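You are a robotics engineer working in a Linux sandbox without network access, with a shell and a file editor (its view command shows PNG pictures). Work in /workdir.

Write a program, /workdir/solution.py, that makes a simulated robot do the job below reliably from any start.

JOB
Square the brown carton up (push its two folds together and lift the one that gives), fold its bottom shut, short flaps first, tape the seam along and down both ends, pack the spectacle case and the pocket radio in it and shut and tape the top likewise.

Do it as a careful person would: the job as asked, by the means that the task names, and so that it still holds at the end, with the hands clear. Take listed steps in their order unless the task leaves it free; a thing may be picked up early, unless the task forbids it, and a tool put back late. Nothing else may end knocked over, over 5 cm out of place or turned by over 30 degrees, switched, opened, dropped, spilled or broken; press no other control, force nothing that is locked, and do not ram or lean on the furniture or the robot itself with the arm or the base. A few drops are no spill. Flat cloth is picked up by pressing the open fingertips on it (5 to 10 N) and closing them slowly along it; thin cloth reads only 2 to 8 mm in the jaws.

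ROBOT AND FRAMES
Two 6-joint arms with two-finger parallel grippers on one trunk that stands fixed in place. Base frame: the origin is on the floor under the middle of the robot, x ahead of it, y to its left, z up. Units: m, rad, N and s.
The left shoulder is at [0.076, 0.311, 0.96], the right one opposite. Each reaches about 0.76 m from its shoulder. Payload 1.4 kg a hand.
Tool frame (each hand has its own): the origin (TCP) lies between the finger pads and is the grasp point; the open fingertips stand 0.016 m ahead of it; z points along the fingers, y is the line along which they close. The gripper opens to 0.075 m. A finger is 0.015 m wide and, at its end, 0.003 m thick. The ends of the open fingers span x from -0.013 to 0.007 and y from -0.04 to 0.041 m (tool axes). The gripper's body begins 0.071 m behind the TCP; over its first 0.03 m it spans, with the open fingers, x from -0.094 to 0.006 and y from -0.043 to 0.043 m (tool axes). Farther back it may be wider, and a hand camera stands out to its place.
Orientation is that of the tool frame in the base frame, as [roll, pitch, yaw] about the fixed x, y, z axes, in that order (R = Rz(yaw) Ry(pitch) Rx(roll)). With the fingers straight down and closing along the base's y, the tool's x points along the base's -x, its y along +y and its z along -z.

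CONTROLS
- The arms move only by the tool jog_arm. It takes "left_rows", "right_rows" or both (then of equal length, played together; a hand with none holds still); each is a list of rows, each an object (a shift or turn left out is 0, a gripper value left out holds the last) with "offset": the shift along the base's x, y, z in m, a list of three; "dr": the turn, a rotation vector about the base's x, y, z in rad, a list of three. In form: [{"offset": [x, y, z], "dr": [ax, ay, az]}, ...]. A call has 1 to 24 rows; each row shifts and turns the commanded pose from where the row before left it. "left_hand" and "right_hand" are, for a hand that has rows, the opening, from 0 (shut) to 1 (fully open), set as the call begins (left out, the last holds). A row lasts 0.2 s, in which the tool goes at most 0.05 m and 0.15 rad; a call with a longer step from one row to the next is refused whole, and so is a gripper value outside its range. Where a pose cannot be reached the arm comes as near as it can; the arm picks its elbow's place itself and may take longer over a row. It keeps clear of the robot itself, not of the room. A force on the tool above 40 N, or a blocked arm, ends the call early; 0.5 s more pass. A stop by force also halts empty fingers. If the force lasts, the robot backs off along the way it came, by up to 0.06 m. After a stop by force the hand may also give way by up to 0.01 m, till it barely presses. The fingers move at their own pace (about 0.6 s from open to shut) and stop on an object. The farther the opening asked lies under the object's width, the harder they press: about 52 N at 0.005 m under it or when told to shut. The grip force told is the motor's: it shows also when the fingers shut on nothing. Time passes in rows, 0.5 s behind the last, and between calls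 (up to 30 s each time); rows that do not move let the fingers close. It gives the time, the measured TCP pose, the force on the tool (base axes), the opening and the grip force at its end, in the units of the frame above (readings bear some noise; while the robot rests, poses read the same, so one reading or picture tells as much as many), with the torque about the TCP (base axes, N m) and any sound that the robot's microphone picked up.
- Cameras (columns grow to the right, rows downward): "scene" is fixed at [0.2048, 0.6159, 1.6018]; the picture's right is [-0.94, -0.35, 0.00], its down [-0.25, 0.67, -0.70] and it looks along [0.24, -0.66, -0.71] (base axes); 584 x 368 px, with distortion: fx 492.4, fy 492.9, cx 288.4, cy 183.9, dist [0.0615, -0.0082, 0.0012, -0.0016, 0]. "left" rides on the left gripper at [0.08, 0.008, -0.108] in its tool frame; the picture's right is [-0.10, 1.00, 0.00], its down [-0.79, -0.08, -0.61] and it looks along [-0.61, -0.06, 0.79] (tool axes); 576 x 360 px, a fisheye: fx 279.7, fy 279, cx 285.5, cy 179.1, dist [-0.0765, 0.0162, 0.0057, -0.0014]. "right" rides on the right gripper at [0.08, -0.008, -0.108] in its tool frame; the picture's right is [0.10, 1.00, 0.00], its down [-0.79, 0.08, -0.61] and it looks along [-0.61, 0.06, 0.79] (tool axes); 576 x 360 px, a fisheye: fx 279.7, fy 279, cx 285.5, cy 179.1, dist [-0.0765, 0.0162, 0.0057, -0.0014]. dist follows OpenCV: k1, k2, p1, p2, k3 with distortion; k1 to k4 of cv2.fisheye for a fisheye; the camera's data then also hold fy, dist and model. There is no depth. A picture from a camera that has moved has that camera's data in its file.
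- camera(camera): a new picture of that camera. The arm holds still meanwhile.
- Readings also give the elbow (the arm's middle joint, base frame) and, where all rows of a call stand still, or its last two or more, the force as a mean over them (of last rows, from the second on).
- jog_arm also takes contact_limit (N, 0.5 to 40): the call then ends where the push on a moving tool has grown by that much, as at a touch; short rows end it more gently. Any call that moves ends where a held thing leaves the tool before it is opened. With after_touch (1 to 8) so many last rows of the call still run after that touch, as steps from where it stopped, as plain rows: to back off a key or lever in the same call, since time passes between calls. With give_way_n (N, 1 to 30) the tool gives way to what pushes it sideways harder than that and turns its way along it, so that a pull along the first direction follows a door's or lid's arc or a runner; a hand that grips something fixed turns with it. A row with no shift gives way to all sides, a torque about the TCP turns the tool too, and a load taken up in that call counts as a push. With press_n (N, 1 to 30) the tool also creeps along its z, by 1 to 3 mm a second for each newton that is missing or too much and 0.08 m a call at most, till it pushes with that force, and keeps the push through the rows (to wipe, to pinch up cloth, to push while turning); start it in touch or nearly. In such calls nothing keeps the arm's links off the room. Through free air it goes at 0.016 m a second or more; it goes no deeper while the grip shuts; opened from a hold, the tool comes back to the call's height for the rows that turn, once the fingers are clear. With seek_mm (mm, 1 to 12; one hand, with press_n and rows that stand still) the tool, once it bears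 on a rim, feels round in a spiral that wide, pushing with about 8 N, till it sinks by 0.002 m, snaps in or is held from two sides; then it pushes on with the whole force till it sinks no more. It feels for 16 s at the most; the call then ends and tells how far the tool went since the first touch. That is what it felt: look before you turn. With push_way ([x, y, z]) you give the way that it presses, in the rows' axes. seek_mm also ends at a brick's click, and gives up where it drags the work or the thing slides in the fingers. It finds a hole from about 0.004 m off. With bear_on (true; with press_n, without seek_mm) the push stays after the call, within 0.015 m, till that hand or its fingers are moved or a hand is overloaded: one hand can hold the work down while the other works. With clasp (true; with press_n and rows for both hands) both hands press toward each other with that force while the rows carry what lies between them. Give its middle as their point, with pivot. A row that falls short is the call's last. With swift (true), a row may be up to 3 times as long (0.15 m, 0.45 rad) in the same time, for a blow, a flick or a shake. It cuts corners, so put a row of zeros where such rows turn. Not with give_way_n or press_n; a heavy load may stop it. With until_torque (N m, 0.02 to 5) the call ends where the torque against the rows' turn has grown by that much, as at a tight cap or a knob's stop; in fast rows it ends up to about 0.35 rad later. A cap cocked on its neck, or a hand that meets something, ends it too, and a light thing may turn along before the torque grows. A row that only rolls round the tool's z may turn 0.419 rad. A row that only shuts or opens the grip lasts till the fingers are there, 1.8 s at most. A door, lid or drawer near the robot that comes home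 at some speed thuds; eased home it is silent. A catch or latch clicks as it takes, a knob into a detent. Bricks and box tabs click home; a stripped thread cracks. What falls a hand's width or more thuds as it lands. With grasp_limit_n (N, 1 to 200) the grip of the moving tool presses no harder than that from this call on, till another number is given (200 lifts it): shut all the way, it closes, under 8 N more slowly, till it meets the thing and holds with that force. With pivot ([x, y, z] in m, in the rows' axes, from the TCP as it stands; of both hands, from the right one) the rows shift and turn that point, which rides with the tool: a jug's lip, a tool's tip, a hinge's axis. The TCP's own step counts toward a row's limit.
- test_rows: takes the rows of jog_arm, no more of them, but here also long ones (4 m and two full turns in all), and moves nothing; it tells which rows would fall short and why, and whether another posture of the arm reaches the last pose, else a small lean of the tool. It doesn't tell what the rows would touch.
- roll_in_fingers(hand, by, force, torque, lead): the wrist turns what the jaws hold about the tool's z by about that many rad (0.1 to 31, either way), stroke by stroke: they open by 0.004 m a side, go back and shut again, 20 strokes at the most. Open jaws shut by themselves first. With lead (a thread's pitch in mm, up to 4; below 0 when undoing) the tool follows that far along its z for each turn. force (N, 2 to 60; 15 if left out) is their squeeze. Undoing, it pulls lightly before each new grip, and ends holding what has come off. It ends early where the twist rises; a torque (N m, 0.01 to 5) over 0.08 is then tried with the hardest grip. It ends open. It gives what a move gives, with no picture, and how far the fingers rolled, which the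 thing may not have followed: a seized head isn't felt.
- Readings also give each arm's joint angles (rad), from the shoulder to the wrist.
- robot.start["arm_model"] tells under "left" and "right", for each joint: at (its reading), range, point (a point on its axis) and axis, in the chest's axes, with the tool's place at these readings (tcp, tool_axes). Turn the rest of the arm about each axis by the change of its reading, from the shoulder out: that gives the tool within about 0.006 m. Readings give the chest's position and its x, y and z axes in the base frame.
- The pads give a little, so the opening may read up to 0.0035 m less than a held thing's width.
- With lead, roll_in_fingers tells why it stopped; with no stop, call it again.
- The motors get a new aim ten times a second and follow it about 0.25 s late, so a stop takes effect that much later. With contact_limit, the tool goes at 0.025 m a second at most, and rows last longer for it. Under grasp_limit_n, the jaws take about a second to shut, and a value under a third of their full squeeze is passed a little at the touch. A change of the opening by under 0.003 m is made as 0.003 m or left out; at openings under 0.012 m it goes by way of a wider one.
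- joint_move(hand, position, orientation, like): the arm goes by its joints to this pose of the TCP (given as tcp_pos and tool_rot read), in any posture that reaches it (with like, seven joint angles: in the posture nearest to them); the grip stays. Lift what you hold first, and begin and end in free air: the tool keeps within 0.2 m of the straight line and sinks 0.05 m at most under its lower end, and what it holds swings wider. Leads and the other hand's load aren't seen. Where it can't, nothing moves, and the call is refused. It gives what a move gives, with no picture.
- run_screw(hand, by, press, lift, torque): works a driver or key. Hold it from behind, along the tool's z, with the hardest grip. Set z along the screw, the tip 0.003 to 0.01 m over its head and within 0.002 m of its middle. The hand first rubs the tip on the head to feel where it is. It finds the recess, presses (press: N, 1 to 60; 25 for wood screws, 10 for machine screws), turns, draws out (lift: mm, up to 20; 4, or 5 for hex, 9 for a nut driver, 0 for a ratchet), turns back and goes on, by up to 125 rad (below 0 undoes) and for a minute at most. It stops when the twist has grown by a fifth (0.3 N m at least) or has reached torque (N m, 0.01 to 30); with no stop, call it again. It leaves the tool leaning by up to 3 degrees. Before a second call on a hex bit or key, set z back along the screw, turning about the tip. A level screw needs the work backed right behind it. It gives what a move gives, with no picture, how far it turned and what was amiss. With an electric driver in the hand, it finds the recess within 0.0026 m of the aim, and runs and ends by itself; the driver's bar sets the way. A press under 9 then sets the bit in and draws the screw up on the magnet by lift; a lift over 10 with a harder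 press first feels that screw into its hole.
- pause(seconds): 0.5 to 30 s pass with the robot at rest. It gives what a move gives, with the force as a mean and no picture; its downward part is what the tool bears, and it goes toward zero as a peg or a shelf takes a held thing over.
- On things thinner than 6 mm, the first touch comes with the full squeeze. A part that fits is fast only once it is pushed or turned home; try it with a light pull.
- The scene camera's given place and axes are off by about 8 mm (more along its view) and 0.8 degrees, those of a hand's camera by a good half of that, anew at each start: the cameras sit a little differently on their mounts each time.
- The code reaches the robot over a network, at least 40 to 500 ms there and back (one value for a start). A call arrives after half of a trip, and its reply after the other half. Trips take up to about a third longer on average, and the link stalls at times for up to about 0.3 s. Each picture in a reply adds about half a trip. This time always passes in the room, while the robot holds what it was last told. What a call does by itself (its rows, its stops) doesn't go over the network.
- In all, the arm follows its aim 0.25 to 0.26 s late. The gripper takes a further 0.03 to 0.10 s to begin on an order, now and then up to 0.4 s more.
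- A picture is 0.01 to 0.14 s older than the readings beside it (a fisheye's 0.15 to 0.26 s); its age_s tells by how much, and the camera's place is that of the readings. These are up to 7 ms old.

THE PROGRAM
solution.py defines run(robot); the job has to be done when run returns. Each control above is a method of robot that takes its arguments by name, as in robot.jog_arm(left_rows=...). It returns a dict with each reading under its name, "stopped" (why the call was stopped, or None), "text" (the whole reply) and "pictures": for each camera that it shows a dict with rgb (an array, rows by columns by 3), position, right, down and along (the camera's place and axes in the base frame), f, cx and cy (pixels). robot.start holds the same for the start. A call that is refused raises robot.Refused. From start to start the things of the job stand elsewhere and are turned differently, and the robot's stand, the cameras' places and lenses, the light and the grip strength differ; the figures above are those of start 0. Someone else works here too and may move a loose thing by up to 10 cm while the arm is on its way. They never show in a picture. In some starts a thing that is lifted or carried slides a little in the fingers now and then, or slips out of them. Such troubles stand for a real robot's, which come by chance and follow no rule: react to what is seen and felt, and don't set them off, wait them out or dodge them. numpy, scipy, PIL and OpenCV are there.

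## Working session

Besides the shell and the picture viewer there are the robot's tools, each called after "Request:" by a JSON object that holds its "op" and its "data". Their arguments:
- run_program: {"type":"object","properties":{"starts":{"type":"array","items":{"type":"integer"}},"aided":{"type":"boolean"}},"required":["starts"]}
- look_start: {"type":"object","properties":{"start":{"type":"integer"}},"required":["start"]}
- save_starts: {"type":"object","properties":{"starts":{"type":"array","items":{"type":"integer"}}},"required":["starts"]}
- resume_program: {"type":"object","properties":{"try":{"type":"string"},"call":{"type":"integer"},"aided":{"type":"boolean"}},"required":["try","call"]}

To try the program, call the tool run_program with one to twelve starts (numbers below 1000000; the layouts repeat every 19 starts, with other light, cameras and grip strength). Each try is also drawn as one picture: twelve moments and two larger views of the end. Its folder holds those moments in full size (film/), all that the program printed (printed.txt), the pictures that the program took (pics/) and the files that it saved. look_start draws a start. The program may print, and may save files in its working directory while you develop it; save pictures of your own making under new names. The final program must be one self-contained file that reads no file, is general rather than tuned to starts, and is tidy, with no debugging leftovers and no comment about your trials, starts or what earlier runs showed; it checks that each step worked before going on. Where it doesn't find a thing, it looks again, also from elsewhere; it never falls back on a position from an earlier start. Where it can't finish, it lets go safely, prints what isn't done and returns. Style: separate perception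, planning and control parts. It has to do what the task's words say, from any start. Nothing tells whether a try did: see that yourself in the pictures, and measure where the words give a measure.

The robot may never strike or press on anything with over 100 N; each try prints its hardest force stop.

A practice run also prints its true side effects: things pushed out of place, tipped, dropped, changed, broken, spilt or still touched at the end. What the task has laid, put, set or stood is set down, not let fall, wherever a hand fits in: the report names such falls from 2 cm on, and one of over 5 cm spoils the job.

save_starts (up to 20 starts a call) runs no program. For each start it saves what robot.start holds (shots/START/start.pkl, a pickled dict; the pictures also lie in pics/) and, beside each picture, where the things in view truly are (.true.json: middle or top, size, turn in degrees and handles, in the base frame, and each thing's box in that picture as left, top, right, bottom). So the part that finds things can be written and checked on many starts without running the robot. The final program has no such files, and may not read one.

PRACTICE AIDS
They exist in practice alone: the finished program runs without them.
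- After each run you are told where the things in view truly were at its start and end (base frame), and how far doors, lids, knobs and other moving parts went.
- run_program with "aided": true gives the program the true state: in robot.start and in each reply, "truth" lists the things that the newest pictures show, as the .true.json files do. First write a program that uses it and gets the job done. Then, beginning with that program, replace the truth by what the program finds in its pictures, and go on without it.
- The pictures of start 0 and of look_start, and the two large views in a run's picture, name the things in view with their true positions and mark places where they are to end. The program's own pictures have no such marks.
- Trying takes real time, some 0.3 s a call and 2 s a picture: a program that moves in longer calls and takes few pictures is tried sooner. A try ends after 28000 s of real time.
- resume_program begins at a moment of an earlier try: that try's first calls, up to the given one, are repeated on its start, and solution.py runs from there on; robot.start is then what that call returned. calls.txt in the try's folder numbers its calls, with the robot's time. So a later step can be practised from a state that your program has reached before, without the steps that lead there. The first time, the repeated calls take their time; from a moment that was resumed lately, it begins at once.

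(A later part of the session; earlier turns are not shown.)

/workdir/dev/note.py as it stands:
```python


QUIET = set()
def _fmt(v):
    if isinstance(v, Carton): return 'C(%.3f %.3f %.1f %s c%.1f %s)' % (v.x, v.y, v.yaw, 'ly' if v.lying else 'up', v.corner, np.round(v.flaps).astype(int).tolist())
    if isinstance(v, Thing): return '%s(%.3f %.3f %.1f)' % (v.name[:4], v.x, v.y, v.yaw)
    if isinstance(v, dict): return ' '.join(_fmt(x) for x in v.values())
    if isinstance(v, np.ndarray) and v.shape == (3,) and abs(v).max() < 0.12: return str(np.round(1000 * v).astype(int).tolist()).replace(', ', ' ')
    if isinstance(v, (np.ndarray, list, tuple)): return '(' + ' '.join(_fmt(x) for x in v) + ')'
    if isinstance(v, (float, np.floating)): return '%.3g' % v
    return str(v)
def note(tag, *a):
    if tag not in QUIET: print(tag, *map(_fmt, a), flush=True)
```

```bash
cd /workdir; cat dev/src/8_job.py; cat dev/go.sh; cat dev/hook.py
```

```text
# ======================================================================================================================
# The job
# ======================================================================================================================
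class Job(Worker):
    """The steps of the job, made of the skills. Each step goes on from the state that the things are found in."""
    TRIES = 5

    def __init__(self, robot):
        super().__init__(robot)
        self.gun_home, self.tray_home, self.prisings = None, None, 0

    def open_up(self):
        """Gets the flat carton's folds apart; each time with the fingertips held in another way."""
        for _ in range(3):
            target = squaring_place(self.world)
            if target.apart(self.world.carton) < 0.01:
                break
            self.drag(target)
            self.check(Carton.name)
        self.prisings += 1
        self.prise(min(19 + self.prisings, 23), Squaring.PRISING_ATTITUDES[(self.prisings - 1) % 3])

    def square_up(self):
        for _ in range(6):
            corner = self.world.carton.corner
            if corner > 86:
                return
            if corner < 6.5:
                self.open_up()
            else:
                self.erect()
            self.check(Carton.name)
        raise Trouble('the carton does not stay square')

    def stand_up(self, place):
        if self.world.carton.lying:
            target = place(replace(self.world.carton, lying=False), self.world)
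            self.move_carton(lambda carton, world: upending_place(carton, world, target))
            self.upend(target)
            if self.check(Carton.name).lying:
                raise Trouble('the carton does not stand')

    def move_carton(self, place, tolerance=0.02):
        """Slides the carton to the place that a plan gives for it, unless it is there."""
        target = place(self.world.carton, self.world)
        for within in (tolerance, 0.03, 0.03):
            if self.world.carton.apart(target) < within:
                return
            self.empty_hands()
            self.clasp(lambda carton: sliding_for(carton, target, self.world.surroundings()))
            self.check(Carton.name)

    def fold_long_flaps(self):
        """Creases each long flap by itself, then folds both right down together so that they stay half shut."""
        for wall in (FAR, NEAR):
            if self.world.carton.flaps[wall] < 20:
                self.stand_by('right', self.world.carton)
                self.crease(wall)
        if min(self.check(Carton.name).flaps[NEAR:]) < 20:
            raise Trouble('a long flap springs back up')
        self.move_carton(taping_place)
        self.fold({'left': Stroke(FAR, -0.003, 90), 'right': Stroke(NEAR, 0.003, 90)})
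        self.arms.wait(4)
        note('peek', 'held')
        self.let_go(*HANDS)
        self.world.put(self.world.carton.folded({NEAR: 50, FAR: 50}), self.world.carton.folded({NEAR: 30, FAR: 30}))
        if min(self.check(Carton.name).flaps[NEAR:]) < 42:
            raise Trouble('the long flaps do not stay folded')

    def fold_bottom(self):
        """Bends both short flaps in so far that they stay level, then folds the long ones over them."""
        if max(self.world.carton.flaps[NEAR:]) < 20:
            self.move_carton(folding_place)
            self.fold(*({'left': Stroke(LEFT, side, 154), 'right': Stroke(RIGHT, side, 154)} for side in (-0.04, 0)))
            self.arms.wait(8)
            note('peek', 'held')
            self.let_go(*HANDS)
            self.world.put(self.world.carton.folded({LEFT: 90, RIGHT: 90}))
        self.fold_long_flaps()

    def fold_top(self):
        """As the bottom, but the right short flap meets the items: it is held down till a long flap lies over it."""
        if max(self.world.carton.flaps[NEAR:]) < 20:
            self.move_carton(folding_place)
            held_down = Stroke(RIGHT, -0.033, 106, hold=6)
            self.fold(*({'left': Stroke(LEFT, side, 157), 'right': held_down} for side in (-0.04, 0)))
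            self.arms.wait(8)
            note('peek', 'held')
            self.let_go('left')
            self.world.put(self.world.carton.folded({LEFT: 92}))
            self.crease(FAR)
            self.let_go('right')
            self.world.put(self.world.carton.folded({RIGHT: 90}))
        self.fold_long_flaps()

    def park_gun(self):
        """Turns the tape gun on the table so that it can be taken for taping."""
        def plan(gun, carrying):
            if self.gun_home is None:
                self.gun_home, self.world.reserved = gun, gun.hull()
            return parking_place(gun, carrying, self.world.carton, self.world)

        self.move_gun(plan)

    def return_gun(self):
        if self.gun_home:
            self.move_gun(lambda gun, carrying: resting_place(self.gun_home, carrying, self.world), self.gun_home)

    def seal(self):
        """Tapes the upper seam and looks that it holds."""
        if not self.tape_laid:
            self.move_carton(lambda carton, world: taping_place(carton, world, 0.3), 0.01)
            if not self.arms.load['right']:
                self.take('right', TAPING, 0.1)
            self.tape()
        self.empty_hands()
        taped, self.tape_laid = self.is_taped(), False
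        if not taped:
            raise Trouble('the seam is not seen to be taped')

    def turn_over(self):
        if not self.world.carton.lying:
            self.move_carton(tipping_place)
            self.clasp(Tipping)
            if not self.check(Carton.name).lying:
                raise Trouble('the carton does not lie on its side')

    def move_tray(self, target):
        for within in (0.001, 0.025, 0.025):
            if self.world.things[Tray.name].apart(target) < within:
                return
            self.slide_tray(target)
            self.check(Tray.name)
        raise Trouble('the tray does not get to its place')

    def make_room(self):
        """Slides the tray aside if it is in the way of the work."""
        tray, target = self.world.things[Tray.name], tray_place(self.world)
        if target is not tray:
            self.tray_home = self.tray_home or tray
            self.move_tray(target)
            for item in self.world.items:
                self.check(item.name)

    def return_tray(self):
        if self.tray_home:
            self.world.reserved = self.tray_home.hull()
            self.move_carton(clear_place)
            self.stand_by('right', self.world.carton)
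            self.move_tray(self.tray_home)

    def berth(self, name):
        """Sees to it that an item lies in the carton where it should. Gives it."""
        for drawings_left in (2, 1, 0):
            item = self.inspect(name)
            if not self.world.carton.holds(item):
                raise Trouble(f'the {name} is not in the carton')
            if is_berthed(item, self.world.carton) or not drawings_left:
                return item
            self.draw_to_berth(item)

    def pack(self, name):
        """Stands an item in the carton, from wherever it is found."""
        if name in self.world.things and self.world.otherwise[name]:
            self.check(name)
        if name in self.world.things and not self.world.carton.holds(self.world.things[name]):
            self.move_carton(lambda carton, world: packing_place(carton, world, 0.4))
            self.stand_by('right', self.world.carton)
            self.packing = packing_for(self.world.things[name], self.world.carton, self.world.surroundings(name))
            self.take('left', self.packing.grasp, 0.08)
        if self.arms.load['left']:
            self.stand_in_carton()
        item = self.berth(name)
        if name in self.slipped:
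            self.stand_anew(item)
            self.berth(name)
        del self.world.things[name]

    def empty_hands(self):
        for hand in HANDS:
            if self.arms.load[hand]:
                self.lay_back(hand)

    def clear_hands(self):
        """Takes the hands back to where they began."""
        self.go({hand: Aim(*read_pose(self.arms.robot.start, hand), at=ZERO) for hand in HANDS}, OPEN)

    def steps(self):
        return [('finding the things', self.survey),
                ('making room', self.make_room),
                ('squaring the carton up', self.square_up),
                ('standing it bottom up', lambda: self.stand_up(folding_place)),
                ('folding the bottom shut', self.fold_bottom),
                ('laying the tape gun ready', self.park_gun),
                ('taping the bottom', self.seal),
                ('turning the carton over', self.turn_over),
                ('standing it on its bottom', lambda: self.stand_up(packing_place)),
                ('packing the spectacle case', lambda: self.pack(Case.name)),
                ('packing the pocket radio', lambda: self.pack(Radio.name)),
                ('folding the top shut', self.fold_top),
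                ('taping the top', self.seal),
                ('putting the tape gun back', self.return_gun),
                ('putting the tray back', self.return_tray),
                ('taking the hands clear', self.clear_hands)]

    def persist(self, step):
        """Does a step; where it goes wrong, frees the hands, looks again and tries anew. Tells whether it got done."""
        for attempt in range(self.TRIES):
            try:
                if attempt:
                    self.recover()
                    if Carton.name in self.world.things:
                        self.check(Carton.name)
                step()
                return True
            except Trouble as trouble:
                note('TROUBLE', trouble)
                print(f'Trouble: {trouble}.')
        return False

    def give_up(self):
        """Lets go safely and leaves the tape gun and the tray where they belong."""
        for step in (self.recover, self.empty_hands, self.return_gun, self.return_tray, self.clear_hands):
            self.persist(step)


def run(robot):
    job = Job(robot)
    steps = job.steps()
    for number, (name, step) in enumerate(steps):
        note('STEP', name)
        if not job.persist(step):
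            job.give_up()
            print('Not done: ' + '; '.join(name for name, _ in steps[number:]) + '.')
            return
    print('The carton is packed and taped.')
#!/bin/bash
# go.sh [-s 'stop step'] [-r runs/NNN_startS/state_C.pkl] [extra hook files]: dev build
cd /workdir; : > /tmp/opt.py
while getopts "s:r:" o; do case $o in
 s) echo "STOP = '$OPTARG'" >> /tmp/opt.py;;
 r) python -c "import base64,zlib;print('RESUME =',repr(base64.b64encode(zlib.compress(open('$OPTARG','rb').read()))))" >> /tmp/opt.py;;
esac; done; shift $((OPTIND-1))
cat dev/src/*.py dev/note.py dev/hook.py /tmp/opt.py "$@" > solution.py; python -m py_compile solution.py


# ---- dev hook: truth log, saved state
import pickle, base64, zlib, traceback, sys, time, dataclasses, os
CALL = [0]; NO = [0]; TRUTH = {}; SHOTS = []; LOG = []; STOP = None; RESUME = None; JOB = [None]
def freeze(v):
    if isinstance(v, type): return ('@t', v.__name__)
    if isinstance(v, Packing): return ('@p', v.kind.__name__, PACKINGS[v.kind].index(v))
    if dataclasses.is_dataclass(v): return ('@d', type(v).__name__, {f.name: freeze(getattr(v, f.name)) for f in dataclasses.fields(v)})
    if isinstance(v, (World, Calibration)): return ('@o', type(v).__name__, freeze(vars(v)))
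    if isinstance(v, (Stroke, Box)): return ('@s', tuple(v), type(v).__name__)
    if isinstance(v, dict): return {k: freeze(x) for k, x in v.items()}
    if isinstance(v, (list, tuple)): return type(v)(freeze(x) for x in v)
    return v.copy() if isinstance(v, np.ndarray) else v
def thaw(v):
    if isinstance(v, tuple) and v and isinstance(v[0], str):
        if v[0] == '@t': return globals()[v[1]]
        if v[0] == '@p': return PACKINGS[globals()[v[1]]][v[2]]
        if v[0] == '@s': return globals()[v[2]](*v[1])
        if v[0] == '@d':
            K = globals()[v[1]]; return K(**{k: thaw(x) for k, x in v[2].items() if k in {f.name for f in dataclasses.fields(K)}})
        if v[0] == '@o':
            o = globals()[v[1]](); vars(o).update(thaw(v[2])); return o
    if isinstance(v, dict): return {k: thaw(x) for k, x in v.items()}
    if isinstance(v, (list, tuple)): return type(v)(thaw(x) for x in v)
    return v
def true_carton(T):
    W = {n.split()[2]: t for n, t in T.items() if n.endswith('wall')}; C = {k: np.array(t['centre']) for k, t in W.items()}
    f = T.get('brown carton'); o = {}
    if f: C['front'] = np.array(f['centre']); o['yaw'] = f['yaw']; o['tilt'] = f['tilt']
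    for k in ('left', 'right', 'back'):
        if k in W: o['corner'] = W[k]['now'] if k != 'back' else 180 - W[k]['now']; break
    for a, b in (('front', 'back'), ('left', 'right')):
        if a in C and b in C: o['c'] = (C[a] + C[b]) / 2
    if 'c' not in o and f and f['tilt'] < 3 and 'corner' in o: o['c'] = C['front'] + 0.075 * cos(o['corner']) * heading(f['yaw'])
    if 'left' in C and 'right' in C: o['yaw'] = bearing(C['right'] - C['left']); o['roll'] = np.degrees(np.arcsin(unit(C['right'] - C['left'])[2]))
    o['flaps'] = ' '.join(m[0] + ':' + '/'.join('%.0f' % T[n]['now'] if n in T else '-' for n in ('brown carton %s %s flap' % (w, m) for w in ('left', 'right', 'front', 'back'))) for m in ('bottom', 'top'))
    return o
def true_other(T, name):
    n = {'tape gun': 'red tape gun', 'tray': 'lost property tray'}.get(name, name)
    if n not in T: return None
    t = T[n]; c = np.array(t['centre'])
    if name == 'tape gun': c = c + yawed(t['yaw']) @ [-0.075, -0.018, 0]
    return dict(c=c, yaw=t['yaw'] + 90 * (name in ('spectacle case', 'tray')), tilt=t['tilt'])
def versus(thing, T):
    o = true_carton(T) if thing.name == 'carton' else true_other(T, thing.name)
    if not o or not T: return ''
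    s = 'ERR'
    if 'c' in o: s += ' %.0f %.0f' % tuple(1000 * (thing.place - o['c'])[:2]) + ' z%.3f' % o['c'][2]
    if 'yaw' in o: s += ' y%.1f' % wrap(thing.yaw - o['yaw'], 180)
    if 'tilt' in o: s += ' t%d' % o['tilt']
    if 'corner' in o: s += ' c=%.0f' % o['corner']
    return s + ' ' + o.get('flaps', '')
_call, _view, _locate, _shoot, _survey = Arms.call, Eyes.view, Eyes.locate, Eyes.shoot, Eyes.survey
def call_(self, control, **a):
    CALL[0] += 1; r = _call(self, control, **a)
    if control == 'camera': TRUTH.update({t['name']: t for t in r.get('truth', [])})
    if r.get('stopped') or any('out of reach' in k for k in r): both('  #%d STOP' % CALL[0], str(r.get('stopped'))[:150], [k[:5] + str(r[k])[:90] for k in r if 'out of reach' in k])
    if r.get('heard') and str(r['heard']).replace('rip', '').replace('snap', '').strip(', '): both('  #%d heard' % CALL[0], str(r['heard'])[:60])
    return r
def view_(self, name, picture, reading):
    v = _view(self, name, picture, reading)
    v.raw = dict(name=name, call=CALL[0] if reading is not self.arms.robot.start else 0, lens={k: x for k, x in picture.items() if k != 'rgb'}, tint=v.tint,
                 reading={k: x for k, x in reading.items() if k not in ('pictures', 'text', 'truth', 'arm_model')}, shapes={h: hand_spheres(reading[h + '_finger_gap']) for h in HANDS})
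    return v
def shoot_(self, *a, **k):
    TRUTH.clear(); return _shoot(self, *a, **k)
def dump():
    pickle.dump(LOG, open('looks.pkl', 'wb'))
def locate_(self, name, views, *a, **k):
    LOG.append(dict(name=name, call=CALL[0], views=[v.raw for v in views], world=freeze(self.world), cal=freeze(self.calibration), truth=dict(TRUTH), args=freeze((a, k)),
                    by=[sys._getframe(i).f_code.co_name for i in (1, 2, 3)])); dump()
    SEEN.clear(); ok = _locate(self, name, views, *a, **k)
    NO[0] += not ok
    (both if not ok and NO[0] < 7 or 'look' not in QUIET else lambda *a: print(*a, file=DETAIL, flush=True))('  #%d look' % CALL[0], 'ok' if ok else 'NO', *SEEN, _fmt(self.world.things[name]), versus(self.world.things[name], TRUTH))
    return ok
_load = Eyes.locate_load
def load_(self, hand, views):
    LOG.append(dict(name='load', call=CALL[0], views=[v.raw for v in views], world=freeze(self.world), cal=freeze(self.calibration), truth=dict(TRUTH), hand=hand, load=freeze(self.arms.load[hand]), by=[sys._getframe(i).f_code.co_name for i in (1, 2, 3)])); dump()
    return _load(self, hand, views)
Eyes.locate_load = load_
def survey_(self, views):
    ok = _survey(self, views); print('  #%d survey' % CALL[0], ok, *[n[:4] + ' ' + versus(t, TRUTH).split(' b:')[0] for n, t in self.world.things.items() if n != 'leaflet']); return ok
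Arms.call, Eyes.view, Eyes.locate, Eyes.shoot, Eyes.survey = call_, view_, locate_, shoot_, survey_
def both(*a): print(*a); print(*a, file=DETAIL, flush=True)
TROUBLES = []; MOST = 3
SEEN = []; _note = note
def note(tag, *a):
    if tag == 'locate': SEEN.append(','.join('%.2f/%.1f' % (s.agreement, 1000 * s.doubt) for s in a[1]))
    elif tag == 'TROUBLE':
        both('#%d TROUBLE' % CALL[0], [f.name for f in traceback.extract_tb(a[0].__traceback__)[1:] if f.name not in ('<lambda>', 'follow', 'send', 'sweep', 'track')]); TROUBLES.append(1)
        if len(TROUBLES) >= MOST: raise KeyboardInterrupt
    elif tag in QUIET: print(tag, *map(_fmt, a), file=DETAIL, flush=True)
    else: _note(tag, *a)
    if tag == 'STEP':
        j = JOB[0]; print('#%d t=%.0f' % (CALL[0], j.arms.reading['time']), a[0], file=DETAIL)
        pickle.dump(dict(call=CALL[0], step=a[0], job=freeze({k: v for k, v in vars(j).items() if k not in ('arms', 'eyes')}), tints=j.eyes.tints,
                         arms=freeze({k: v for k, v in vars(j.arms).items() if k not in ('robot', 'reading')})), open('state_%d.pkl' % CALL[0], 'wb'))
        print('#%d %s' % (CALL[0], a[0][:12]), end=' ')
        if STOP and a[0].startswith(STOP): raise KeyboardInterrupt
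QUIET |= {'drag', 'rim', 'place', 'slide', 'upend', 'clasp', 'crease', 'fold', 'roll', 'attitude', 'survey', 'STEP', 'steadying', 'packing for', 'look', 'gap', 'pressing', 'strokes', 'upending', 'creasing', 'peek', 'squaring place', 'folding place', 'taping place', 'tipping place', 'parking place', 'packing place'}
DETAIL = open('detail.txt', 'w') if 'OFFLINE' not in globals() else open(os.devnull, 'w')
_init, _steps, _run = Job.__init__, Job.steps, run
def init_(self, robot):
    _init(self, robot); JOB[0] = self
    if RESUME:
        S = pickle.loads(zlib.decompress(base64.b64decode(RESUME))); CALL[0] = S['call']
        vars(self).update(thaw(S['job'])); vars(self.arms).update(thaw(S['arms'])); self.eyes = Eyes(self.arms, self.world); self.eyes.tints = S['tints']; self.first = S['step']
        for n in self.world.things: self.world.otherwise.setdefault(n, ())
def steps_(self):
    L = _steps(self); first = vars(self).pop('first', None)
    return L[[s[0] for s in L].index(first):] if first else L
Job.__init__, Job.steps = init_, steps_
def run(robot):
    t = time.process_time()
    try: _run(robot)
    except KeyboardInterrupt: pass
    except Exception as e: print('#%d FAIL' % CALL[0], repr(e), [f.name + ':%d' % f.lineno for f in traceback.extract_tb(e.__traceback__)[2:]])
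    print('end #%d t=%.0f cpu=%.0f' % (CALL[0], JOB[0].arms.reading['time'], time.process_time() - t))
_follow = Arms.follow
def follow_(self, paths, step, **o):
    try: return _follow(self, paths, step, **o)
    finally:
        for h, p in paths.items():
            d = norm(p[-1][0] - read_pose(self.reading, h)[0])
            if d > 0.07: print('  #%d lead' % CALL[0], h, '%.3f' % d, [f.name for f in traceback.extract_stack()[-6:-2]], np.round(self.bias[h], 2), file=DETAIL)
Arms.follow = follow_
```

```bash
cd /workdir; cp -r dev/src /tmp/src_110; dev/go.sh; tail -3 solution.py >/dev/null; echo built
```

```text
built
```

Request:
{"op": "run_program", "data": {"starts": [1007,1010], "aided": true}}

```text
start 1007: the program ran to its end; ended at 892 s after 561 calls; force stops 0; side effects: carton left top is still touched; carton right top is still touched; picture: runs/111_start1007/film.png
truly, at the start (base frame, m): spectacle case middle [0.456, 0.22, 0.757], turned 0.0 degrees; brown carton inside top [0.486, -0.071, 0.813], turned -121.0 degrees; pocket radio middle [0.538, 0.217, 0.77], turned 86.0 degrees; brown carton right wall middle [0.425, -0.25, 0.739], turned to 2.0 degrees (shut 90.0, open 0.0); brown carton right bottom flap middle [0.357, -0.209, 0.739], turned to -0.0 degrees (shut 90.0, open 0.0); red tape gun middle [0.497, -0.593, 0.764], turned -3.0 degrees; brown carton back wall middle [0.443, -0.22, 0.746], turned to 178.0 degrees (shut 90.0, open 0.0); brown carton back bottom flap middle [0.371, -0.177, 0.746], turned to 0.0 degrees (shut 90.0, open 0.0); brown carton back top flap middle [0.515, -0.263, 0.746], turned to 0.0 degrees (shut 90.0, open 0.0); lost property tray middle [0.496, 0.218, 0.742], turned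 -2.0 degrees
truly, at the end (base frame, m): brown carton middle [0.509, -0.112, 0.782], turned -79.0 degrees; spectacle case middle [0.469, -0.156, 0.76], turned 14.0 degrees; pocket radio middle [0.413, -0.178, 0.773], turned 105.0 degrees; brown carton left top flap middle [0.419, -0.046, 0.851], turned to 46.0 degrees (shut 90.0, open 0.0); brown carton right top flap middle [0.451, -0.222, 0.858], turned to 28.6 degrees (shut 90.0, open 0.0); brown carton back top flap middle [0.36, -0.147, 0.866], turned to 0.8 degrees (shut 90.0, open 0.0); brown carton left wall middle [0.413, -0.02, 0.782], turned to 87.4 degrees (shut 90.0, open 0.0); brown carton right wall middle [0.455, -0.239, 0.782], turned to 87.4 degrees (shut 90.0, open 0.0); brown carton back wall middle [0.359, -0.147, 0.782], turned to 92.6 degrees (shut 90.0, open 0.0); brown carton front top flap middle [0.51, -0.112, 0.866], turned to -1.2 degrees (shut 90.0, open 0.0); brown carton left bottom flap middle [0.422, -0.057, 0.741], turned to 89.9 degrees (shut 90.0, open 0.0); lost property tray middle [0.502, 0.219, 0.742], turned -1.0 degrees; red tape gun middle [0.458, -0.565, 0.764], turned 36.0 degrees; carton leaflet middle [0.827, -0.213, 0.868], turned -90.0 degrees
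truly, parts that move: brown carton right wall turns from 90 (shut) to 0 (open) degrees: 2 at the start, 2 to 135 on the way, 87.4 at the end; brown carton right bottom flap turns from 90 (shut) to 0 (open) degrees: -0 at the start, -0.1 to 162.7 on the way, 89.9 at the end; brown carton back wall turns from 90 (shut) to 0 (open) degrees: 178 at the start, 45 to 178 on the way, 92.6 at the end; brown carton back bottom flap turns from 90 (shut) to 0 (open) degrees: 0 at the start, -9.3 to 90.5 on the way, 90.2 at the end; brown carton back top flap turns from 90 (shut) to 0 (open) degrees: 0 at the start, -0.7 to 0.9 on the way, 0.8 at the end; brown carton left bottom flap turns from 90 (shut) to 0 (open) degrees: 0 at the start, 0 to 157.1 on the way, 89.9 at the end; brown carton front bottom flap turns from 90 (shut) to 0 (open) degrees: 0 at the start, -1.5 to 90.4 on the way, 90.2 at the end; brown carton left wall turns from 90 (shut) to 0 (open) degrees: 2 at the start, 2 to 135 on the way, 87.4 at the end
#0 finding the    #6 survey True cart ERR -2 -3 z0.741 y-0.9 c=2 tape ERR -7 -4 z0.764 y-0.7 t0  pock ERR 6 -2 z0.770 y-1.1 t0  spec ERR 4 -1 z0.757 y-1.1 t0  tray ERR 2 -2 z0.742 y0.7 t0 
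#6 making room #6 squaring the #65 standing it  #89 folding the  #204 laying the t #229 taping the b load 0.647 [-12 1 -1] (1.15 -1.44 0.214)
  #293 STOP stopped in row 5 (right hand): the arm was blocked; the commanded pose is now the measured one []
#293 TROUBLE ['seal', 'tape', 'roll', 'follow_']
Trouble: stopped in row 5 (right hand): the arm was blocked; the commanded pose is now the measured one.
taped TTTTTTTTTTT
taped TTTTTTTTTTT
#323 turning the  #401 standing it  #428 packing the  #466 packing the  #504 folding the  #541 TROUBLE ['fold_top', 'fold']
Trouble: a flap does not fold.
#561 TROUBLE ['fold_top', 'fold']
end #561 t=892 cpu=75

start 1010: the program ran to its end; ended at 376 s after 222 calls; force stops 0; side effects: found tray was pushed out of place; picture: runs/111_start1010/film.png
truly, at the start (base frame, m): brown carton middle [0.481, -0.267, 0.737], turned -79.0 degrees; spectacle case middle [0.421, 0.017, 0.757], turned -173.0 degrees; brown carton inside top [0.442, -0.275, 0.813], turned -79.0 degrees; pocket radio middle [0.339, 0.009, 0.77], turned -87.0 degrees; brown carton left bottom flap middle [0.395, -0.248, 0.743], turned to 0.0 degrees (shut 90.0, open 0.0); brown carton front bottom flap middle [0.399, -0.284, 0.737], turned to 0.0 degrees (shut 90.0, open 0.0); brown carton left wall middle [0.474, -0.233, 0.743], turned to 2.0 degrees (shut 90.0, open 0.0); brown carton back bottom flap middle [0.428, -0.43, 0.746], turned to 0.0 degrees (shut 90.0, open 0.0); brown carton back wall middle [0.51, -0.414, 0.746], turned to 178.0 degrees (shut 90.0, open 0.0); brown carton left top flap middle [0.552, -0.217, 0.743], turned to 0.0 degrees (shut 90.0, open 0.0); brown carton front top flap middle [0.563, -0.25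, 0.737], turned to 0.0 degrees (shut 90.0, open 0.0); lost property tray middle [0.381, 0.013, 0.742], turned -175.0 degrees; brown carton back top flap middle [0.593, -0.397, 0.746], turned to 0.0 degrees (shut 90.0, open 0.0); carton leaflet middle [0.714, -0.231, 0.868], turned -84.0 degrees
truly, at the end (base frame, m): brown carton middle [0.323, -0.146, 0.856], turned -81.0 degrees; spectacle case middle [0.407, 0.187, 0.757], turned -165.0 degrees; pocket radio middle [0.327, 0.169, 0.77], turned -79.0 degrees; brown carton back bottom flap middle [0.454, -0.13, 0.934], turned to 33.4 degrees (shut 90.0, open 0.0); brown carton left bottom flap middle [0.386, -0.064, 0.893], turned to 97.4 degrees (shut 90.0, open 0.0); brown carton left wall middle [0.381, -0.026, 0.856], turned to 88.0 degrees (shut 90.0, open 0.0); brown carton back wall middle [0.475, -0.127, 0.856], turned to 92.0 degrees (shut 90.0, open 0.0); brown carton front bottom flap middle [0.343, -0.143, 0.934], turned to 32.8 degrees (shut 90.0, open 0.0); brown carton right bottom flap middle [0.412, -0.209, 0.895], turned to 95.2 degrees (shut 90.0, open 0.0); brown carton left top flap middle [0.381, -0.027, 0.777], turned to 1.3 degrees (shut 90.0, open 0.0); brown carton right wall middle [0.417, -0.247, 0.856], turned to 88.0 degrees (shut 90.0, open 0.0); brown carton back top flap middle [0.475, -0.127, 0.773], turned to -0.3 degrees (shut 90.0, open 0.0); brown carton front top flap middle [0.323, -0.146, 0.773], turned to 0.1 degrees (shut 90.0, open 0.0); brown carton right top flap middle [0.416, -0.247, 0.777], turned to -0.1 degrees (shut 90.0, open 0.0); lost property tray middle [0.369, 0.176, 0.742], turned -167.0 degrees; carton leaflet middle [0.714, -0.231, 0.868], turned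 -84.0 degrees
truly, parts that move: brown carton left bottom flap turns from 90 (shut) to 0 (open) degrees: 0 at the start, 0 to 160.9 on the way, 97.4 at the end; brown carton front bottom flap turns from 90 (shut) to 0 (open) degrees: 0 at the start, -0.5 to 59.3 on the way, 32.8 at the end; brown carton left wall turns from 90 (shut) to 0 (open) degrees: 2 at the start, 2 to 135 on the way, 88 at the end; brown carton back bottom flap turns from 90 (shut) to 0 (open) degrees: 0 at the start, -9.2 to 60.3 on the way, 33.4 at the end; brown carton back wall turns from 90 (shut) to 0 (open) degrees: 178 at the start, 45 to 178 on the way, 92 at the end; brown carton left top flap turns from 90 (shut) to 0 (open) degrees: 0 at the start, 0 to 2.5 on the way, 1.3 at the end; brown carton front top flap turns from 90 (shut) to 0 (open) degrees: 0 at the start, -0.1 to 1.7 on the way, 0.1 at the end; brown carton back top flap turns from 90 (shut) to 0 (open) degrees: 0 at the start, -1.1 to 0.5 on the way, -0.3 at the end
#0 finding the    #6 survey True cart ERR 5 -6 z0.742 y0.2 t0 c=2 tape ERR 3 -7 z0.764 y0.5 t0  pock ERR 7 -3 z0.770 y0.6 t0  spec ERR 7 -3 z0.757 y-0.6 t0  tray ERR 13 2 z0.742 y0.2 t0 
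#6 making room #36 squaring the #96 standing it  #120 folding the  #190 TROUBLE ['fold_bottom', 'fold_long_flaps']
Trouble: a long flap springs back up.
#206 TROUBLE ['fold_bottom', 'fold_long_flaps', 'crease', 'feel_pinch']
Trouble: the flap is not between the fingers.
#222 TROUBLE ['fold_bottom', 'fold_long_flaps', 'crease', 'feel_pinch']
end #222 t=376 cpu=31
```

```bash
cd /workdir; sed -n '/#504 t=/,$p' runs/111_start1007/detail.txt | cut -c1-260; echo; echo ======; sed -n '/#120 t=/,$p' runs/111_start1010/detail.txt | grep -v '^fold\|^crease [1-9]' | cut -c1-260
```

```text
#504 t=807 folding the top shut
place folding_place 0.998 (0.42 -0.13 -80.1) 0.6
attitude left 2.32 (0 0 -25.6) 1.1
attitude right 2.32 (-0.0563 0.0422 -25.5) 1.63
  #511 look ok 0.72/4.2 0.78/4.3 C(0.414 -0.129 -55.3 up c90.1 [4, -2, 7, -6]) ERR -14 -4 z0.782 y-0.5 t90 c=87 b:-/90/90/90 t:-0/-0/-1/1
clasp 0 0.11 [2 -2 8] [-2 2 26]
clasp 0 0.11 [-1 -3 0] [1 -1 26]
clasp 0.5 0.11 [-11 -5 -1] [5 1 25]
clasp 1 0.111 [-5 0 -2] [3 0 28]
clasp 1 0.111 [1 2 -2] [-2 0 30]
  #527 look ok 0.76/4.1,0.75/4.2 0.76/4.1,0.75/4.2 C(0.429 -0.129 -80.6 up c90.1 [-2, -1, -3, -1]) ERR -6 -5 z0.782 y-0.2 t90 c=87 b:-/90/90/90 t:-0/-0/-1/1
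attitude left 0.677 (22.9 5.02 -10.1) 
attitude right 0.531 (-3.94 0.749 7.57) 
strokes ((0 -0.04 157 0) (1 -0.033 106 6)) (0.677 0.531)
attitude left 0.487 (21.4 5.8 18.4) 
attitude right 0.531 (-3.94 0.749 7.57) 
strokes ((0 0 157 0) (1 -0.033 106 6)) (0.487 0.531)
  #533 look ok 0.78/4.1 C(0.427 -0.125 -81.2 up c90.1 [-2, -1, 0, 0]) ERR -7 -2 z0.782 y-0.7 t90 c=87 b:90/90/90/90 t:-0/-0/-1/1
fold 0 -2.54 [1 -4 6] [2 3 19] (-1.3 1.3 -0.4) (0.6 0.7 -0.2)
fold 10.6 2.32 [-1 1 0] [3 2 20] (-5 4 -0.5) (-1.5 -0.8 0.8)
fold 21.2 7.96 [-2 3 0] [3 1 23] (-2 4.9 0.6) (-0.2 -2.8 3.8)
fold 31.8 14.5 [0 3 1] [3 -1 26] (1.2 1.5 1.9) (0.6 -2.3 4.8)
fold 42.4 17.6 [1 -1 0] [3 2 28] (-2.1 4.7 3.2) (0.1 -1 5.3)
#541 TROUBLE ['fold_top', 'fold']
  #548 look ok 0.82/4.1 C(0.425 -0.131 -79.8 up c90.1 [20, 10, 1, 0]) ERR -9 -1 z0.782 y-0.7 t90 c=87 b:90/90/90/90 t:18/10/-1/1
place folding_place 0.998 (0.42 -0.13 -80.1) 0.981
attitude left 0.648 (19 3.05 -12.1) 
attitude right 0.462 (-5.93 7.53 4.05) 
strokes ((0 -0.04 157 0) (1 -0.033 106 6)) (0.648 0.462)
attitude left 0.493 (24.3 2.71 -1.79) 
attitude right 0.462 (-5.93 7.53 4.05) 
strokes ((0 0 157 0) (1 -0.033 106 6)) (0.493 0.462)
  #554 look ok 0.76/4.0 0.76/4.0 C(0.426 -0.131 -79.7 up c90.1 [18, 10, 1, 0]) ERR -8 -1 z0.782 y-0.5 t90 c=87 b:90/90/-/90 t:18/10/-1/1
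fold 0 -0.115 [1 -2 5] [1 3 18] (-0.2 0.7 -0.1) (0.5 -0.2 0.6)
fold 10.7 4.59 [0 0 1] [2 2 18] (-1.2 2.6 -0.8) (0.8 -1.1 2.3)
fold 21.4 12.6 [0 -1 2] [3 -1 22] (-1.2 2.9 2.8) (-0.2 -1.6 2.1)
fold 32.1 16.6 [1 -2 3] [3 0 24] (0.4 1.8 3.6) (-0.6 -1.8 4.4)
#561 TROUBLE ['fold_top', 'fold']

======
#120 t=202 folding the bottom shut
place folding_place 0.998 (0.42 -0.13 -80.1) 0.98
attitude left 0.766 (17.7 5.13 -15.7) 
attitude right 0.882 (-25.4 12.3 3.99) 
strokes ((0 -0.04 154 0) (1 -0.04 154 0)) (0.766 0.882)
  #126 look ok 0.96/4.6 C(0.417 -0.139 -80.0 up c88.2 [-3, 1, -2, 0]) ERR 7 -4 z0.856 y-0.6 t90 c=88 b:-0/-0/0/-1 t:1/-0/1/0
peek held
creasing 0.979 82
  #152 look ok 0.95/4.5 C(0.421 -0.142 -80.9 up c86.6 [90, 90, -1, 0]) ERR 8 -4 z0.856 y-0.4 t90 c=87 b:104/104/-0/-1 t:1/-0/1/0
crease 0 0.0028
peek creased
creasing 0.968 88
  #172 look ok 0.66/4.6 0.66/4.6 C(0.417 -0.140 -81.7 up c86.9 [90, 91, -1, 8]) ERR 8 -2 z0.856 y-0.4 t90 c=88 b:98/95/-0/33 t:1/-0/-0/0
crease 0 0.0028
peek creased
  #190 look ok 0.72/4.5 0.72/4.5 C(0.412 -0.141 -82.8 up c87.2 [90, 91, 31, -1]) ERR 9 -3 z0.856 y-0.3 t90 c=88 b:97/95/33/33 t:1/-0/0/-0
#190 TROUBLE ['fold_bottom', 'fold_long_flaps']
  #197 look ok 0.72/4.5 0.72/4.5 C(0.413 -0.140 -82.8 up c87.3 [91, 91, 31, -1]) ERR 10 -2 z0.856 y-0.2 t90 c=88 b:97/95/33/33 t:1/-0/0/-0
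creasing 0.696 88
  #203 look ok 0.70/4.5 0.70/4.5 C(0.414 -0.140 -83.1 up c87.4 [91, 90, 31, -2]) ERR 12 -2 z0.856 y-0.6 t90 c=88 b:97/95/33/33 t:1/-0/0/-0
crease 0 0
#206 TROUBLE ['fold_bottom', 'fold_long_flaps', 'crease', 'feel_pinch']
  #213 look ok 0.66/4.5 0.66/4.5 C(0.411 -0.139 -81.5 up c87.4 [91, 91, 32, -2]) ERR 12 -3 z0.856 y-0.8 t90 c=88 b:97/95/33/33 t:1/-0/0/-
creasing 0.674 88
  #219 look ok 0.69/4.5 0.69/4.5 C(0.411 -0.138 -81.3 up c87.3 [91, 90, 31, -2]) ERR 12 -2 z0.856 y-0.6 t90 c=88 b:97/95/33/33 t:1/-0/0/-0
crease 0 0
#222 TROUBLE ['fold_bottom', 'fold_long_flaps', 'crease', 'feel_pinch']
```

```bash
cd /workdir; cat dev/src/4_perception.py
```

```text
# ======================================================================================================================
# Perception
# ======================================================================================================================
def ramp(value, low, high):
    return np.clip((value - low) / (high - low), 0, 1).astype(np.float32)


class View:
    """A picture, sorted into colours, with its camera. `error` is the shift and turn of the camera from its reading.

    `joints` are those read at the arm that carries the camera, `robot` is spheres round both arms.
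    """

    def __init__(self, name, picture, joints, robot, tint):
        self.name, self.lens, self.joints = name, picture, joints
        self.read_place = np.array(picture['position'], float)
        self.read_axes = frame(np.array(picture['along'], float), np.array(picture['right'], float))
        self.error = np.zeros(6)
        red, green, blue = np.moveaxis(np.log(cv2.GaussianBlur(np.float32(picture['rgb']), (0, 0), 0.7) + 4), -1, 0)
        features = np.stack([red - blue, (red + blue) / 2 - green, green], -1)
        self.tint = self.table_tint(features) if tint is None else tint
        warmth, redness, light = np.moveaxis(features - self.tint, -1, 0)
        is_red, smooth = ramp(redness, 0.1, 0.35), cv2.GaussianBlur(warmth, (0, 0), 1.5)
        brown, blue = ramp(warmth, 0.3, 0.7) * (1 - is_red), ramp(warmth, -0.15, -0.55)
        table = ramp(np.abs(smooth), 0.15, 0.09) * ramp(light, -0.9, -0.6) * (1 - is_red)
        grey = np.clip(1 - table - brown - blue - is_red, 0, 1)
        paper = ramp(smooth, 0.08, 0.16) * ramp(warmth, 0.65, 0.5) * ramp(light, -0.25, 0.05)
        self.colours = {'red': is_red, 'blue': blue, 'brown': brown, 'paper': paper, 'table': table,
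                        'worktop': table + brown, 'dark': grey * ramp(light, -0.1, -0.4),
                        'black': (grey + table) * ramp(light, -0.45, -1.3), 'warmth': np.float32(warmth),
                        'warm': np.maximum(ramp(warmth, 0.25, 0.6), is_red),
                        'bright': np.maximum(ramp(warmth, 0.4, 0.85), is_red)}
        rows, columns = np.indices(red.shape)
        within = np.hypot(columns - picture['cx'], rows - picture['cy']) < (278 if name in HANDS else np.inf)
        self.colours['seen'] = cv2.erode(np.float32(within), np.ones((5, 5)), borderValue=0)
        self.colours['clear'] = self.colours['seen'] * (1 - self.shadow_of(robot) * np.float32(grey > 0.4))

    def shadow_of(self, spheres):
        """Where in the picture the spheres may be, given a wide margin."""
        mask = np.zeros(self.lens['rgb'].shape[:2], np.float32)
        rays, radii = spheres[:, :3] - self.read_place, 1.35 * spheres[:, 3] + 0.01
        ahead = (norm(rays) > radii + 0.04) & (unit(rays) @ self.read_axes[:, 2] > 0.35)
        sizes = 1.15 * self.lens['f'] * radii / norm(rays)
        for (column, row), size in zip(self.project(spheres[ahead, :3]), sizes[ahead]):
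            cv2.circle(mask, (int(column), int(row)), int(size), 1, -1)
        return mask

    def table_tint(self, features):
        """The features of the table top: of the cooler part of what is seen in front of the robot."""
        x, y = np.meshgrid(np.linspace(0.36, 0.7, 40), np.linspace(-0.7, 0.3, 90))
        seen = sample(features, self.project(np.stack([x, y, 0 * x + TABLE], -1))).reshape(-1, 3)
        seen = seen[(seen[:, 2] > np.log(50)) & (seen[:, 0] > -0.5)]
        return np.median(seen[seen[:, 0] < np.percentile(seen[:, 0], 8) + 0.08], 0)

    @property
    def place(self):
        return self.read_place + self.error[:3]

    def project(self, points, error=None):
        error = self.error if error is None else error
        ray = (points - self.read_place - error[:3]) @ (turned(error[3:]) @ self.read_axes)
        k, off = self.lens['dist'], norm(ray[..., :2]) + 1e-9
        if self.lens['model'] == 'fisheye':
            angle = np.arctan2(off, ray[..., 2])
            flat = ray[..., :2] * (angle * np.polyval([*k[3::-1], 1], angle ** 2) / off)[..., None]
        else:
            flat = ray[..., :2] / np.maximum(ray[..., 2:], 0.01)
            square = (flat ** 2).sum(-1, keepdims=True)
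            decentring = np.array([k[3], k[2]])
            flat = flat * (np.polyval([k[4], k[1], k[0], 1], square) + 2 * (flat @ decentring)[..., None])
            flat = flat + square * decentring
        return flat * [self.lens['f'], self.lens['fy']] + [self.lens['cx'], self.lens['cy']]

    def shade(self, colour, pixels):
        return sample(self.colours[colour], pixels)

    def hits(self, points, boxes, share=np.inf):
        """Whether the rays toward the points meet a box, within that share of the way to the points."""
        hit = np.zeros(points.shape[:-1], bool)
        for box in boxes:
            start, way = (self.place - box.centre) @ box.axes, (points - self.place) @ box.axes + 1e-12
            a, b = (box.half - start) / way, (-box.half - start) / way
            enter, leave = np.minimum(a, b).max(-1), np.maximum(a, b).min(-1)
            hit |= (enter < leave) & (leave > 0) & (enter < share)
        return hit


def sample(image, pixels):
    pixels = np.asarray(pixels, np.float32)
    flat = np.zeros((-(-pixels.size // 2048) * 1024, 2), np.float32)
    flat[:pixels.size // 2] = pixels.reshape(-1, 2)
    if not len(flat):
        return np.zeros(pixels.shape[:-1] + image.shape[2:])
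    values = cv2.remap(image, flat.reshape(-1, 1024, 2), None, cv2.INTER_LINEAR).reshape(len(flat), -1)
    return values[:pixels.size // 2].reshape(pixels.shape[:-1] + image.shape[2:])


def core_of(thing):
    """The boxes that give the thing's shape when they are padded by its rounding."""
    return [Box(box.centre, box.axes, box.half - thing.rounding) for box in thing.parts()]


def edge_marks(boxes):
    """Points along the boxes' edges, as the number of the box, the place in it (-1 to 1) and the edge's axis."""
    marks = []
    for number, box in enumerate(boxes):
        for axis in range(3):
            count = int(box.half[axis] / 0.004)
            for a, b in ((-1, -1), (-1, 1), (1, -1), (1, 1)):
                marks += [(number, *np.roll([(2 * i + 1) / count - 1, a, b], axis), axis) for i in range(count)]
    marks = np.array(marks)
    return marks[:, 0].astype(int), marks[:, 1:4], marks[:, 4].astype(int)


def mark_points(boxes, numbers, places):
    centres, axes, halves = (np.array(part)[numbers] for part in zip(*boxes))
    return centres + np.einsum('nij,nj->ni', axes, halves * places)


Match = namedtuple('Match', 'marks normals pixels sought')


def match_outline(view, thing, marks, screens, reach):
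    """Seeks the thing's outline within `reach` pixels of where the model puts it; the boxes `screens` may hide it."""
    boxes, (numbers, places, edges) = core_of(thing), marks
    points = mark_points(boxes, numbers, places)
    ways = np.array([box.axes for box in boxes])[numbers, :, edges]
    aside = unit(np.cross(ways, points - view.place)) * norm(points - view.place)[:, None] / view.lens['f']
    aside *= np.where(view.hits(points + 0.3 * aside, boxes), -1, 1)[:, None]
    hit = view.hits(points + np.array([0.3, 2.5, 6, -2.0])[:, None, None] * aside, boxes)
    core, points = view.project(points), points + thing.rounding * unit(aside)
    pixels = view.project(points)
    chosen = np.flatnonzero(~hit[:3].any(0) & hit[3] & (view.shade('seen', pixels) > 0.5))
    chosen = chosen[~view.hits(points[chosen] + 3 * aside[chosen], screens, 0.98)]
    points, pixels, aside = points[chosen], pixels[chosen], aside[chosen]
    normals = unit(view.project(points + 0.001 * ways[chosen]) - pixels) @ np.array([[0, 1.0], [-1, 0]])
    normals *= np.sign(((view.project(points + aside) - pixels) * normals).sum(-1))[:, None]
    steps = np.arange(-reach - 3, reach + 4)
    profile = view.shade(thing.colour, pixels[:, None] + steps[:, None] * normals[:, None])
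    windows = np.lib.stride_tricks.sliding_window_view(profile, 7, axis=1)
    fall = windows @ np.array([1, 1, 1, 0, -1, -1, -1]) / 3
    best = np.argmax(fall - 0.25 * np.abs(steps[3:-3]) / reach, axis=1)
    window, fall = windows[np.arange(len(best)), best], fall[np.arange(len(best)), best]
    drops = np.maximum(-np.diff(window), 0) + 1e-6
    offset = best - reach + drops @ np.arange(-2.5, 3) / drops.sum(-1)
    found = pixels + offset[:, None] * normals
    beyond = found + 4 * normals
    clear = view.shade('clear', beyond) > 0.5
    good = (fall > 0.45) & clear
    return Match(chosen[good], normals[good], (found - pixels + core[chosen])[good], clear.sum())


def mount_shift(hand, views):
    """How far the hand's camera sits off its nominal place, in the tool frame, told by where it sees the open tips."""
    place, axes = camera_mount(hand)
    view, dark = views[0], np.min([view.colours['dark'] for view in views], 0)
    wedge = np.array([(0.002, 0.001, 0.016), (0.002, 0.003, 0.016), (-0.012, 0.004, 0.016), (0.004, 0.001, -0.01),
                      (-0.036, 0.001, -0.01), (-0.036, 0.01, -0.01), (0.004, 0.01, -0.01)])

    def pixels(points, shift=ZERO):
        return view.project(view.place + (points - place - shift) @ axes @ view.read_axes.T)

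    slopes, offsets = [np.eye(3) / 0.004], [ZERO]
    for side in (-1, 1):
        finger = (wedge + [0, OPEN / 2, 0]) * [1, side, 1]
        left, top = np.round(pixels(finger[0])).astype(int) - [16, 10]
        outline = cv2.convexHull(np.round((pixels(finger) - [left, top]) * 16).astype(np.int32))
        pattern = cv2.fillConvexPoly(np.zeros((36, 33), np.uint8), outline, 255, cv2.LINE_AA, 4).astype(np.float32)
        likeness = cv2.matchTemplate(dark[top - 24:top + 60, left - 26:left + 59], pattern, cv2.TM_CCOEFF_NORMED)
        _, best, _, found = cv2.minMaxLoc(likeness)
        if 0.8 < best < 0.995:
            slopes.append(np.array([pixels(finger[0], step) - pixels(finger[0]) for step in np.eye(3) / 1e3]).T * 1e3)
            offsets.append(np.subtract(found, [26, 24]))
    return np.linalg.lstsq(np.vstack(slopes), np.concatenate(offsets), rcond=None)[0]


def likeness(views, probes, poses, screens=()):
    """For rows of x, y and yaw: how well the probes show their colours, from -0.5 to 1, summed over the views.

    A view does not count against a place that the screens hide from it.
    """
    total = 0
    for points, colour in probes:
        world = points @ np.swapaxes(yawed(poses[:, 2]), 1, 2) + (poses * [1, 1, 0])[:, None]
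        for view in views:
            pixels = view.project(world)
            shown = (1.5 * view.shade(colour, pixels) - 0.5 * view.shade('clear', pixels)).sum(-1)
            total = total + np.where(view.hits(world.mean(1), screens, 1), np.maximum(shown, 0), shown)
    return total / sum(len(points) for points, _ in probes)


def search(views, thing, spread, screens=()):
    """Where about the views show the thing, given the spread of its x, y and yaw; and how well they show it there."""
    def rate(poses):
        return likeness(views, probes, poses, screens)

    probes, start = thing.probes(), np.array([thing.x, thing.y, thing.yaw])
    poses = start + np.array(spread) * np.random.default_rng(0).uniform(-1, 1, (int(300 + 2e4 * spread[0]), 3))
    poses[0] = start
    scores = rate(poses)
    tops = [maximise(rate, poses[k], [0.02, 0.02, 12], 48, 6) for k in np.argsort(-scores)[:3]]
    score, pose = max(tops, key=lambda top: top[0])
    yaws = pose[2] + spread[2] * np.linspace(-1, 1, 61)
    spun = np.column_stack([(pose + yawed(pose[2]) @ thing.HUB - yawed(yaws) @ thing.HUB)[:, :2], yaws])
    score, pose = maximise(rate, spun[np.argmax(rate(spun))], [0.008, 0.008, 4], 48, 4)
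    return (thing.at(pose, pose[2]), score) if score > 1.04 * scores[0] + 0.02 else (thing, scores[0])


def align(view, things):
    """Turns a camera that is not calibrated yet until it roughly sees the things where they are."""
    start = view.error.copy()

    def score(turn):
        view.error = start + np.r_[ZERO, turn]
        return sum(likeness([view], probes, pose)[0] for probes, pose in placed_probes) - 5 * turn @ turn

    placed_probes = [(thing.probes(), np.array([[thing.x, thing.y, thing.yaw]])) for thing in things]
    score(maximise(lambda turns: np.array([score(turn) for turn in turns]), ZERO, [0.035] * 3, 40, 5)[1])


def table_edge(views, start, inward, aside):
    """Where the table's colour begins on the way inward from a point, seen on a strip that reaches aside from there."""
    way = start + TABLE * UP + np.arange(0, 0.5, 0.004)[:, None] * inward
    points = way[:, None] + np.linspace(0, 1, 40)[:, None] * aside
    cover = sum(view.shade('worktop', view.project(points)).mean(1) for view in views)
    return way[4 + np.argmax(np.convolve(cover, [1, 1, 1, 1, 0, -1, -1, -1, -1], 'valid'))]


def taped_spots(views, carton):
    """For spots along a shut carton's seam: whether they are in view, and whether tape lies on both flaps there."""
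    own = lattice(np.linspace(-0.098, 0.098, 11), (-0.058, 0.058, -0.007, 0.007), RIM)
    points, seen, taped = (carton.centre + own @ carton.axes.T).reshape(-1, 4, 3), False, False
    for view in views:
        pixels = view.project(points)
        warmth = view.shade('warmth', pixels)
        open_view = ((view.shade('brown', pixels) > 0.3) & (view.shade('clear', pixels) > 0.5)).all(1)
        open_view &= unit(view.place - points[:, 0])[:, 2] > 0.3
        seen, taped = seen | open_view, taped | open_view & (warmth[:, 2:].min(1) - warmth[:, :2].mean(1) > 0.2)
    return seen, taped


class Sighting(namedtuple('Sighting', 'thing agreement doubt lesson')):
    """A fitted thing, the share of its outline that the pictures bear out, and how uncertain its place is."""

    @property
    def worth(self):
        return self.agreement * (self.doubt < (0.013 if self.agreement > 0.75 else 0.009))


class Calibration:
    """What the pictures have told of the errors of the readings.

    The state holds, for each arm, the offsets of its six joints and a shift, then the scene camera's shift and turn.
    """
    ARM_SPREAD = [0.01, 0.02, 0.025, 0.05, 0.03, 0.04, 0.004, 0.004, 0.004]
    SPREAD = np.array(2 * ARM_SPREAD + [0.01] * 3 + [0.012] * 3)
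    WOBBLE = np.array([0.002] * 3 + [0.007] * 3)

    def __init__(self):
        self.state, self.covariance = np.zeros(24), np.diag(self.SPREAD ** 2)
        self.mount = {hand: ZERO for hand in HANDS}

    def offsets(self, hand):
        return np.split(self.state[9 * HANDS.index(hand):][:9], [6])

    def camera_errors(self, view, states):
        if view.name not in HANDS:
            return states[:, 18:]
        arm, own = ARMS[view.name], states[:, 9 * HANDS.index(view.name):]
        (tcp, axes), (true_tcp, true_axes) = arm.pose(view.joints), arm.pose(view.joints + own[:, :6])
        place = true_tcp + own[:, 6:9] + true_axes @ ((view.read_place - tcp) @ axes + self.mount[view.name])
        return np.hstack([place - view.read_place, turn_between(axes, true_axes)])

    def correct(self, view):
        view.error = self.camera_errors(view, self.state[None])[0]
        return view

    def fit(self, views, things, screens, reaches=(10, 7, 5, 3, 3)):
        """Fits things and cameras to the outlines together. Gives the sightings."""
        spreads = [self.WOBBLE * (1 if view.name in HANDS else 0.1) for view in views] + [t.leeway for t in things]
        ends = np.cumsum([24] + [len(spread) for spread in spreads])
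        slots = [slice(a, b) for a, b in zip(ends, ends[1:])]
        prior = np.diag(np.r_[np.zeros(24), np.concatenate(spreads) ** -2.0])
        prior[:24, :24] = np.linalg.inv(self.covariance)
        marks = [edge_marks(core_of(thing)) for thing in things]
        x = np.zeros(ends[-1])
        for view, slot in zip(views, slots):
            x[slot] = view.error - self.camera_errors(view, self.state[None])[0]
        for reach in reaches:
            fitted = [thing.varied(x[slot]) for thing, slot in zip(things, slots[len(views):])]
            slopes, misses, sizes, owners, sought = self.linearise(views, fitted, marks, screens, slots, x, reach)
            step = 0 * x
            for _ in range(4):
                weights = 1 / (1 + ((misses + slopes @ step) / (reach / 3)) ** 2) / sizes ** 2
                information = slopes.T @ (slopes * weights[:, None]) + prior
                step = -np.linalg.solve(information, slopes.T @ (weights * misses) + prior @ x)
            x, misses = x + step, misses + slopes @ step
        covariance = np.linalg.inv(information)
        lesson, sightings = (self.state + x[:24], covariance[:24, :24]), []
        for number, (thing, slot) in enumerate(zip(things, slots[len(views):])):
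            borne_out = np.sum((owners == number) & (np.abs(misses) < 1.5 + 0.3 * sizes))
            agreement = borne_out / (sought[number] + 4) / thing.PLAIN
            doubt = np.sqrt(np.trace(covariance[slot, slot][:2, :2]))
            sightings.append(Sighting(thing.varied(x[slot]), agreement, doubt, lesson))
        return sightings

    def learn(self, sighting):
        """Keeps what a sighting tells of the errors, if the model and the pictures agree well."""
        if sighting.agreement > 0.7:
            self.state, covariance = sighting.lesson
            self.covariance = 0.97 * covariance + 0.03 * np.diag(self.SPREAD ** 2) / 4

    def linearise(self, views, things, marks, screens, slots, x, reach):
        """For all outline points that are found: the slopes of their misses, the misses, their scatter and owners."""
        rows, sought = [], np.zeros(len(things))
        shapes = [[core_of(thing.varied(step * 1e-3)) for step in np.diag(thing.leeway)] for thing in things]
        for view, view_slot in zip(views, slots):
            errors = self.camera_errors(view, self.state + x[:24] + np.vstack([np.zeros(24), 1e-5 * np.eye(24)]))
            view.error = errors[0] + x[view_slot]
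            for number, (thing, (numbers, places, _), slot) in enumerate(zip(things, marks, slots[len(views):])):
                others = screens + [box for other in things if other is not thing for box in other.hull()]
                match = match_outline(view, thing, marks[number], others, reach)
                sought[number] += match.sought

                def miss(boxes, error=0):
                    points = mark_points(boxes, numbers[match.marks], places[match.marks])
                    return ((view.project(points, view.error + error) - match.pixels) * match.normals).sum(-1)

                core = core_of(thing)
                here, slopes = miss(core), np.zeros((len(match.marks), len(x)))
                slopes[:, view_slot] = np.array([miss(core, step) - here for step in 1e-5 * np.eye(6)]).T / 1e-5
                slopes[:, :24] = slopes[:, view_slot] @ (errors[1:] - errors[0]).T / 1e-5
                slopes[:, slot] = np.array([miss(boxes) - here for boxes in shapes[number]]).T * 1e3 / thing.leeway
                size = 2 * np.hypot(0.6, 0.001 * view.lens['f'] / norm(thing.centre - view.place))
                rows.append((slopes, here, 0 * here + size, 0 * here + number))
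        return *(np.concatenate(part) for part in zip(*rows)), sought
```

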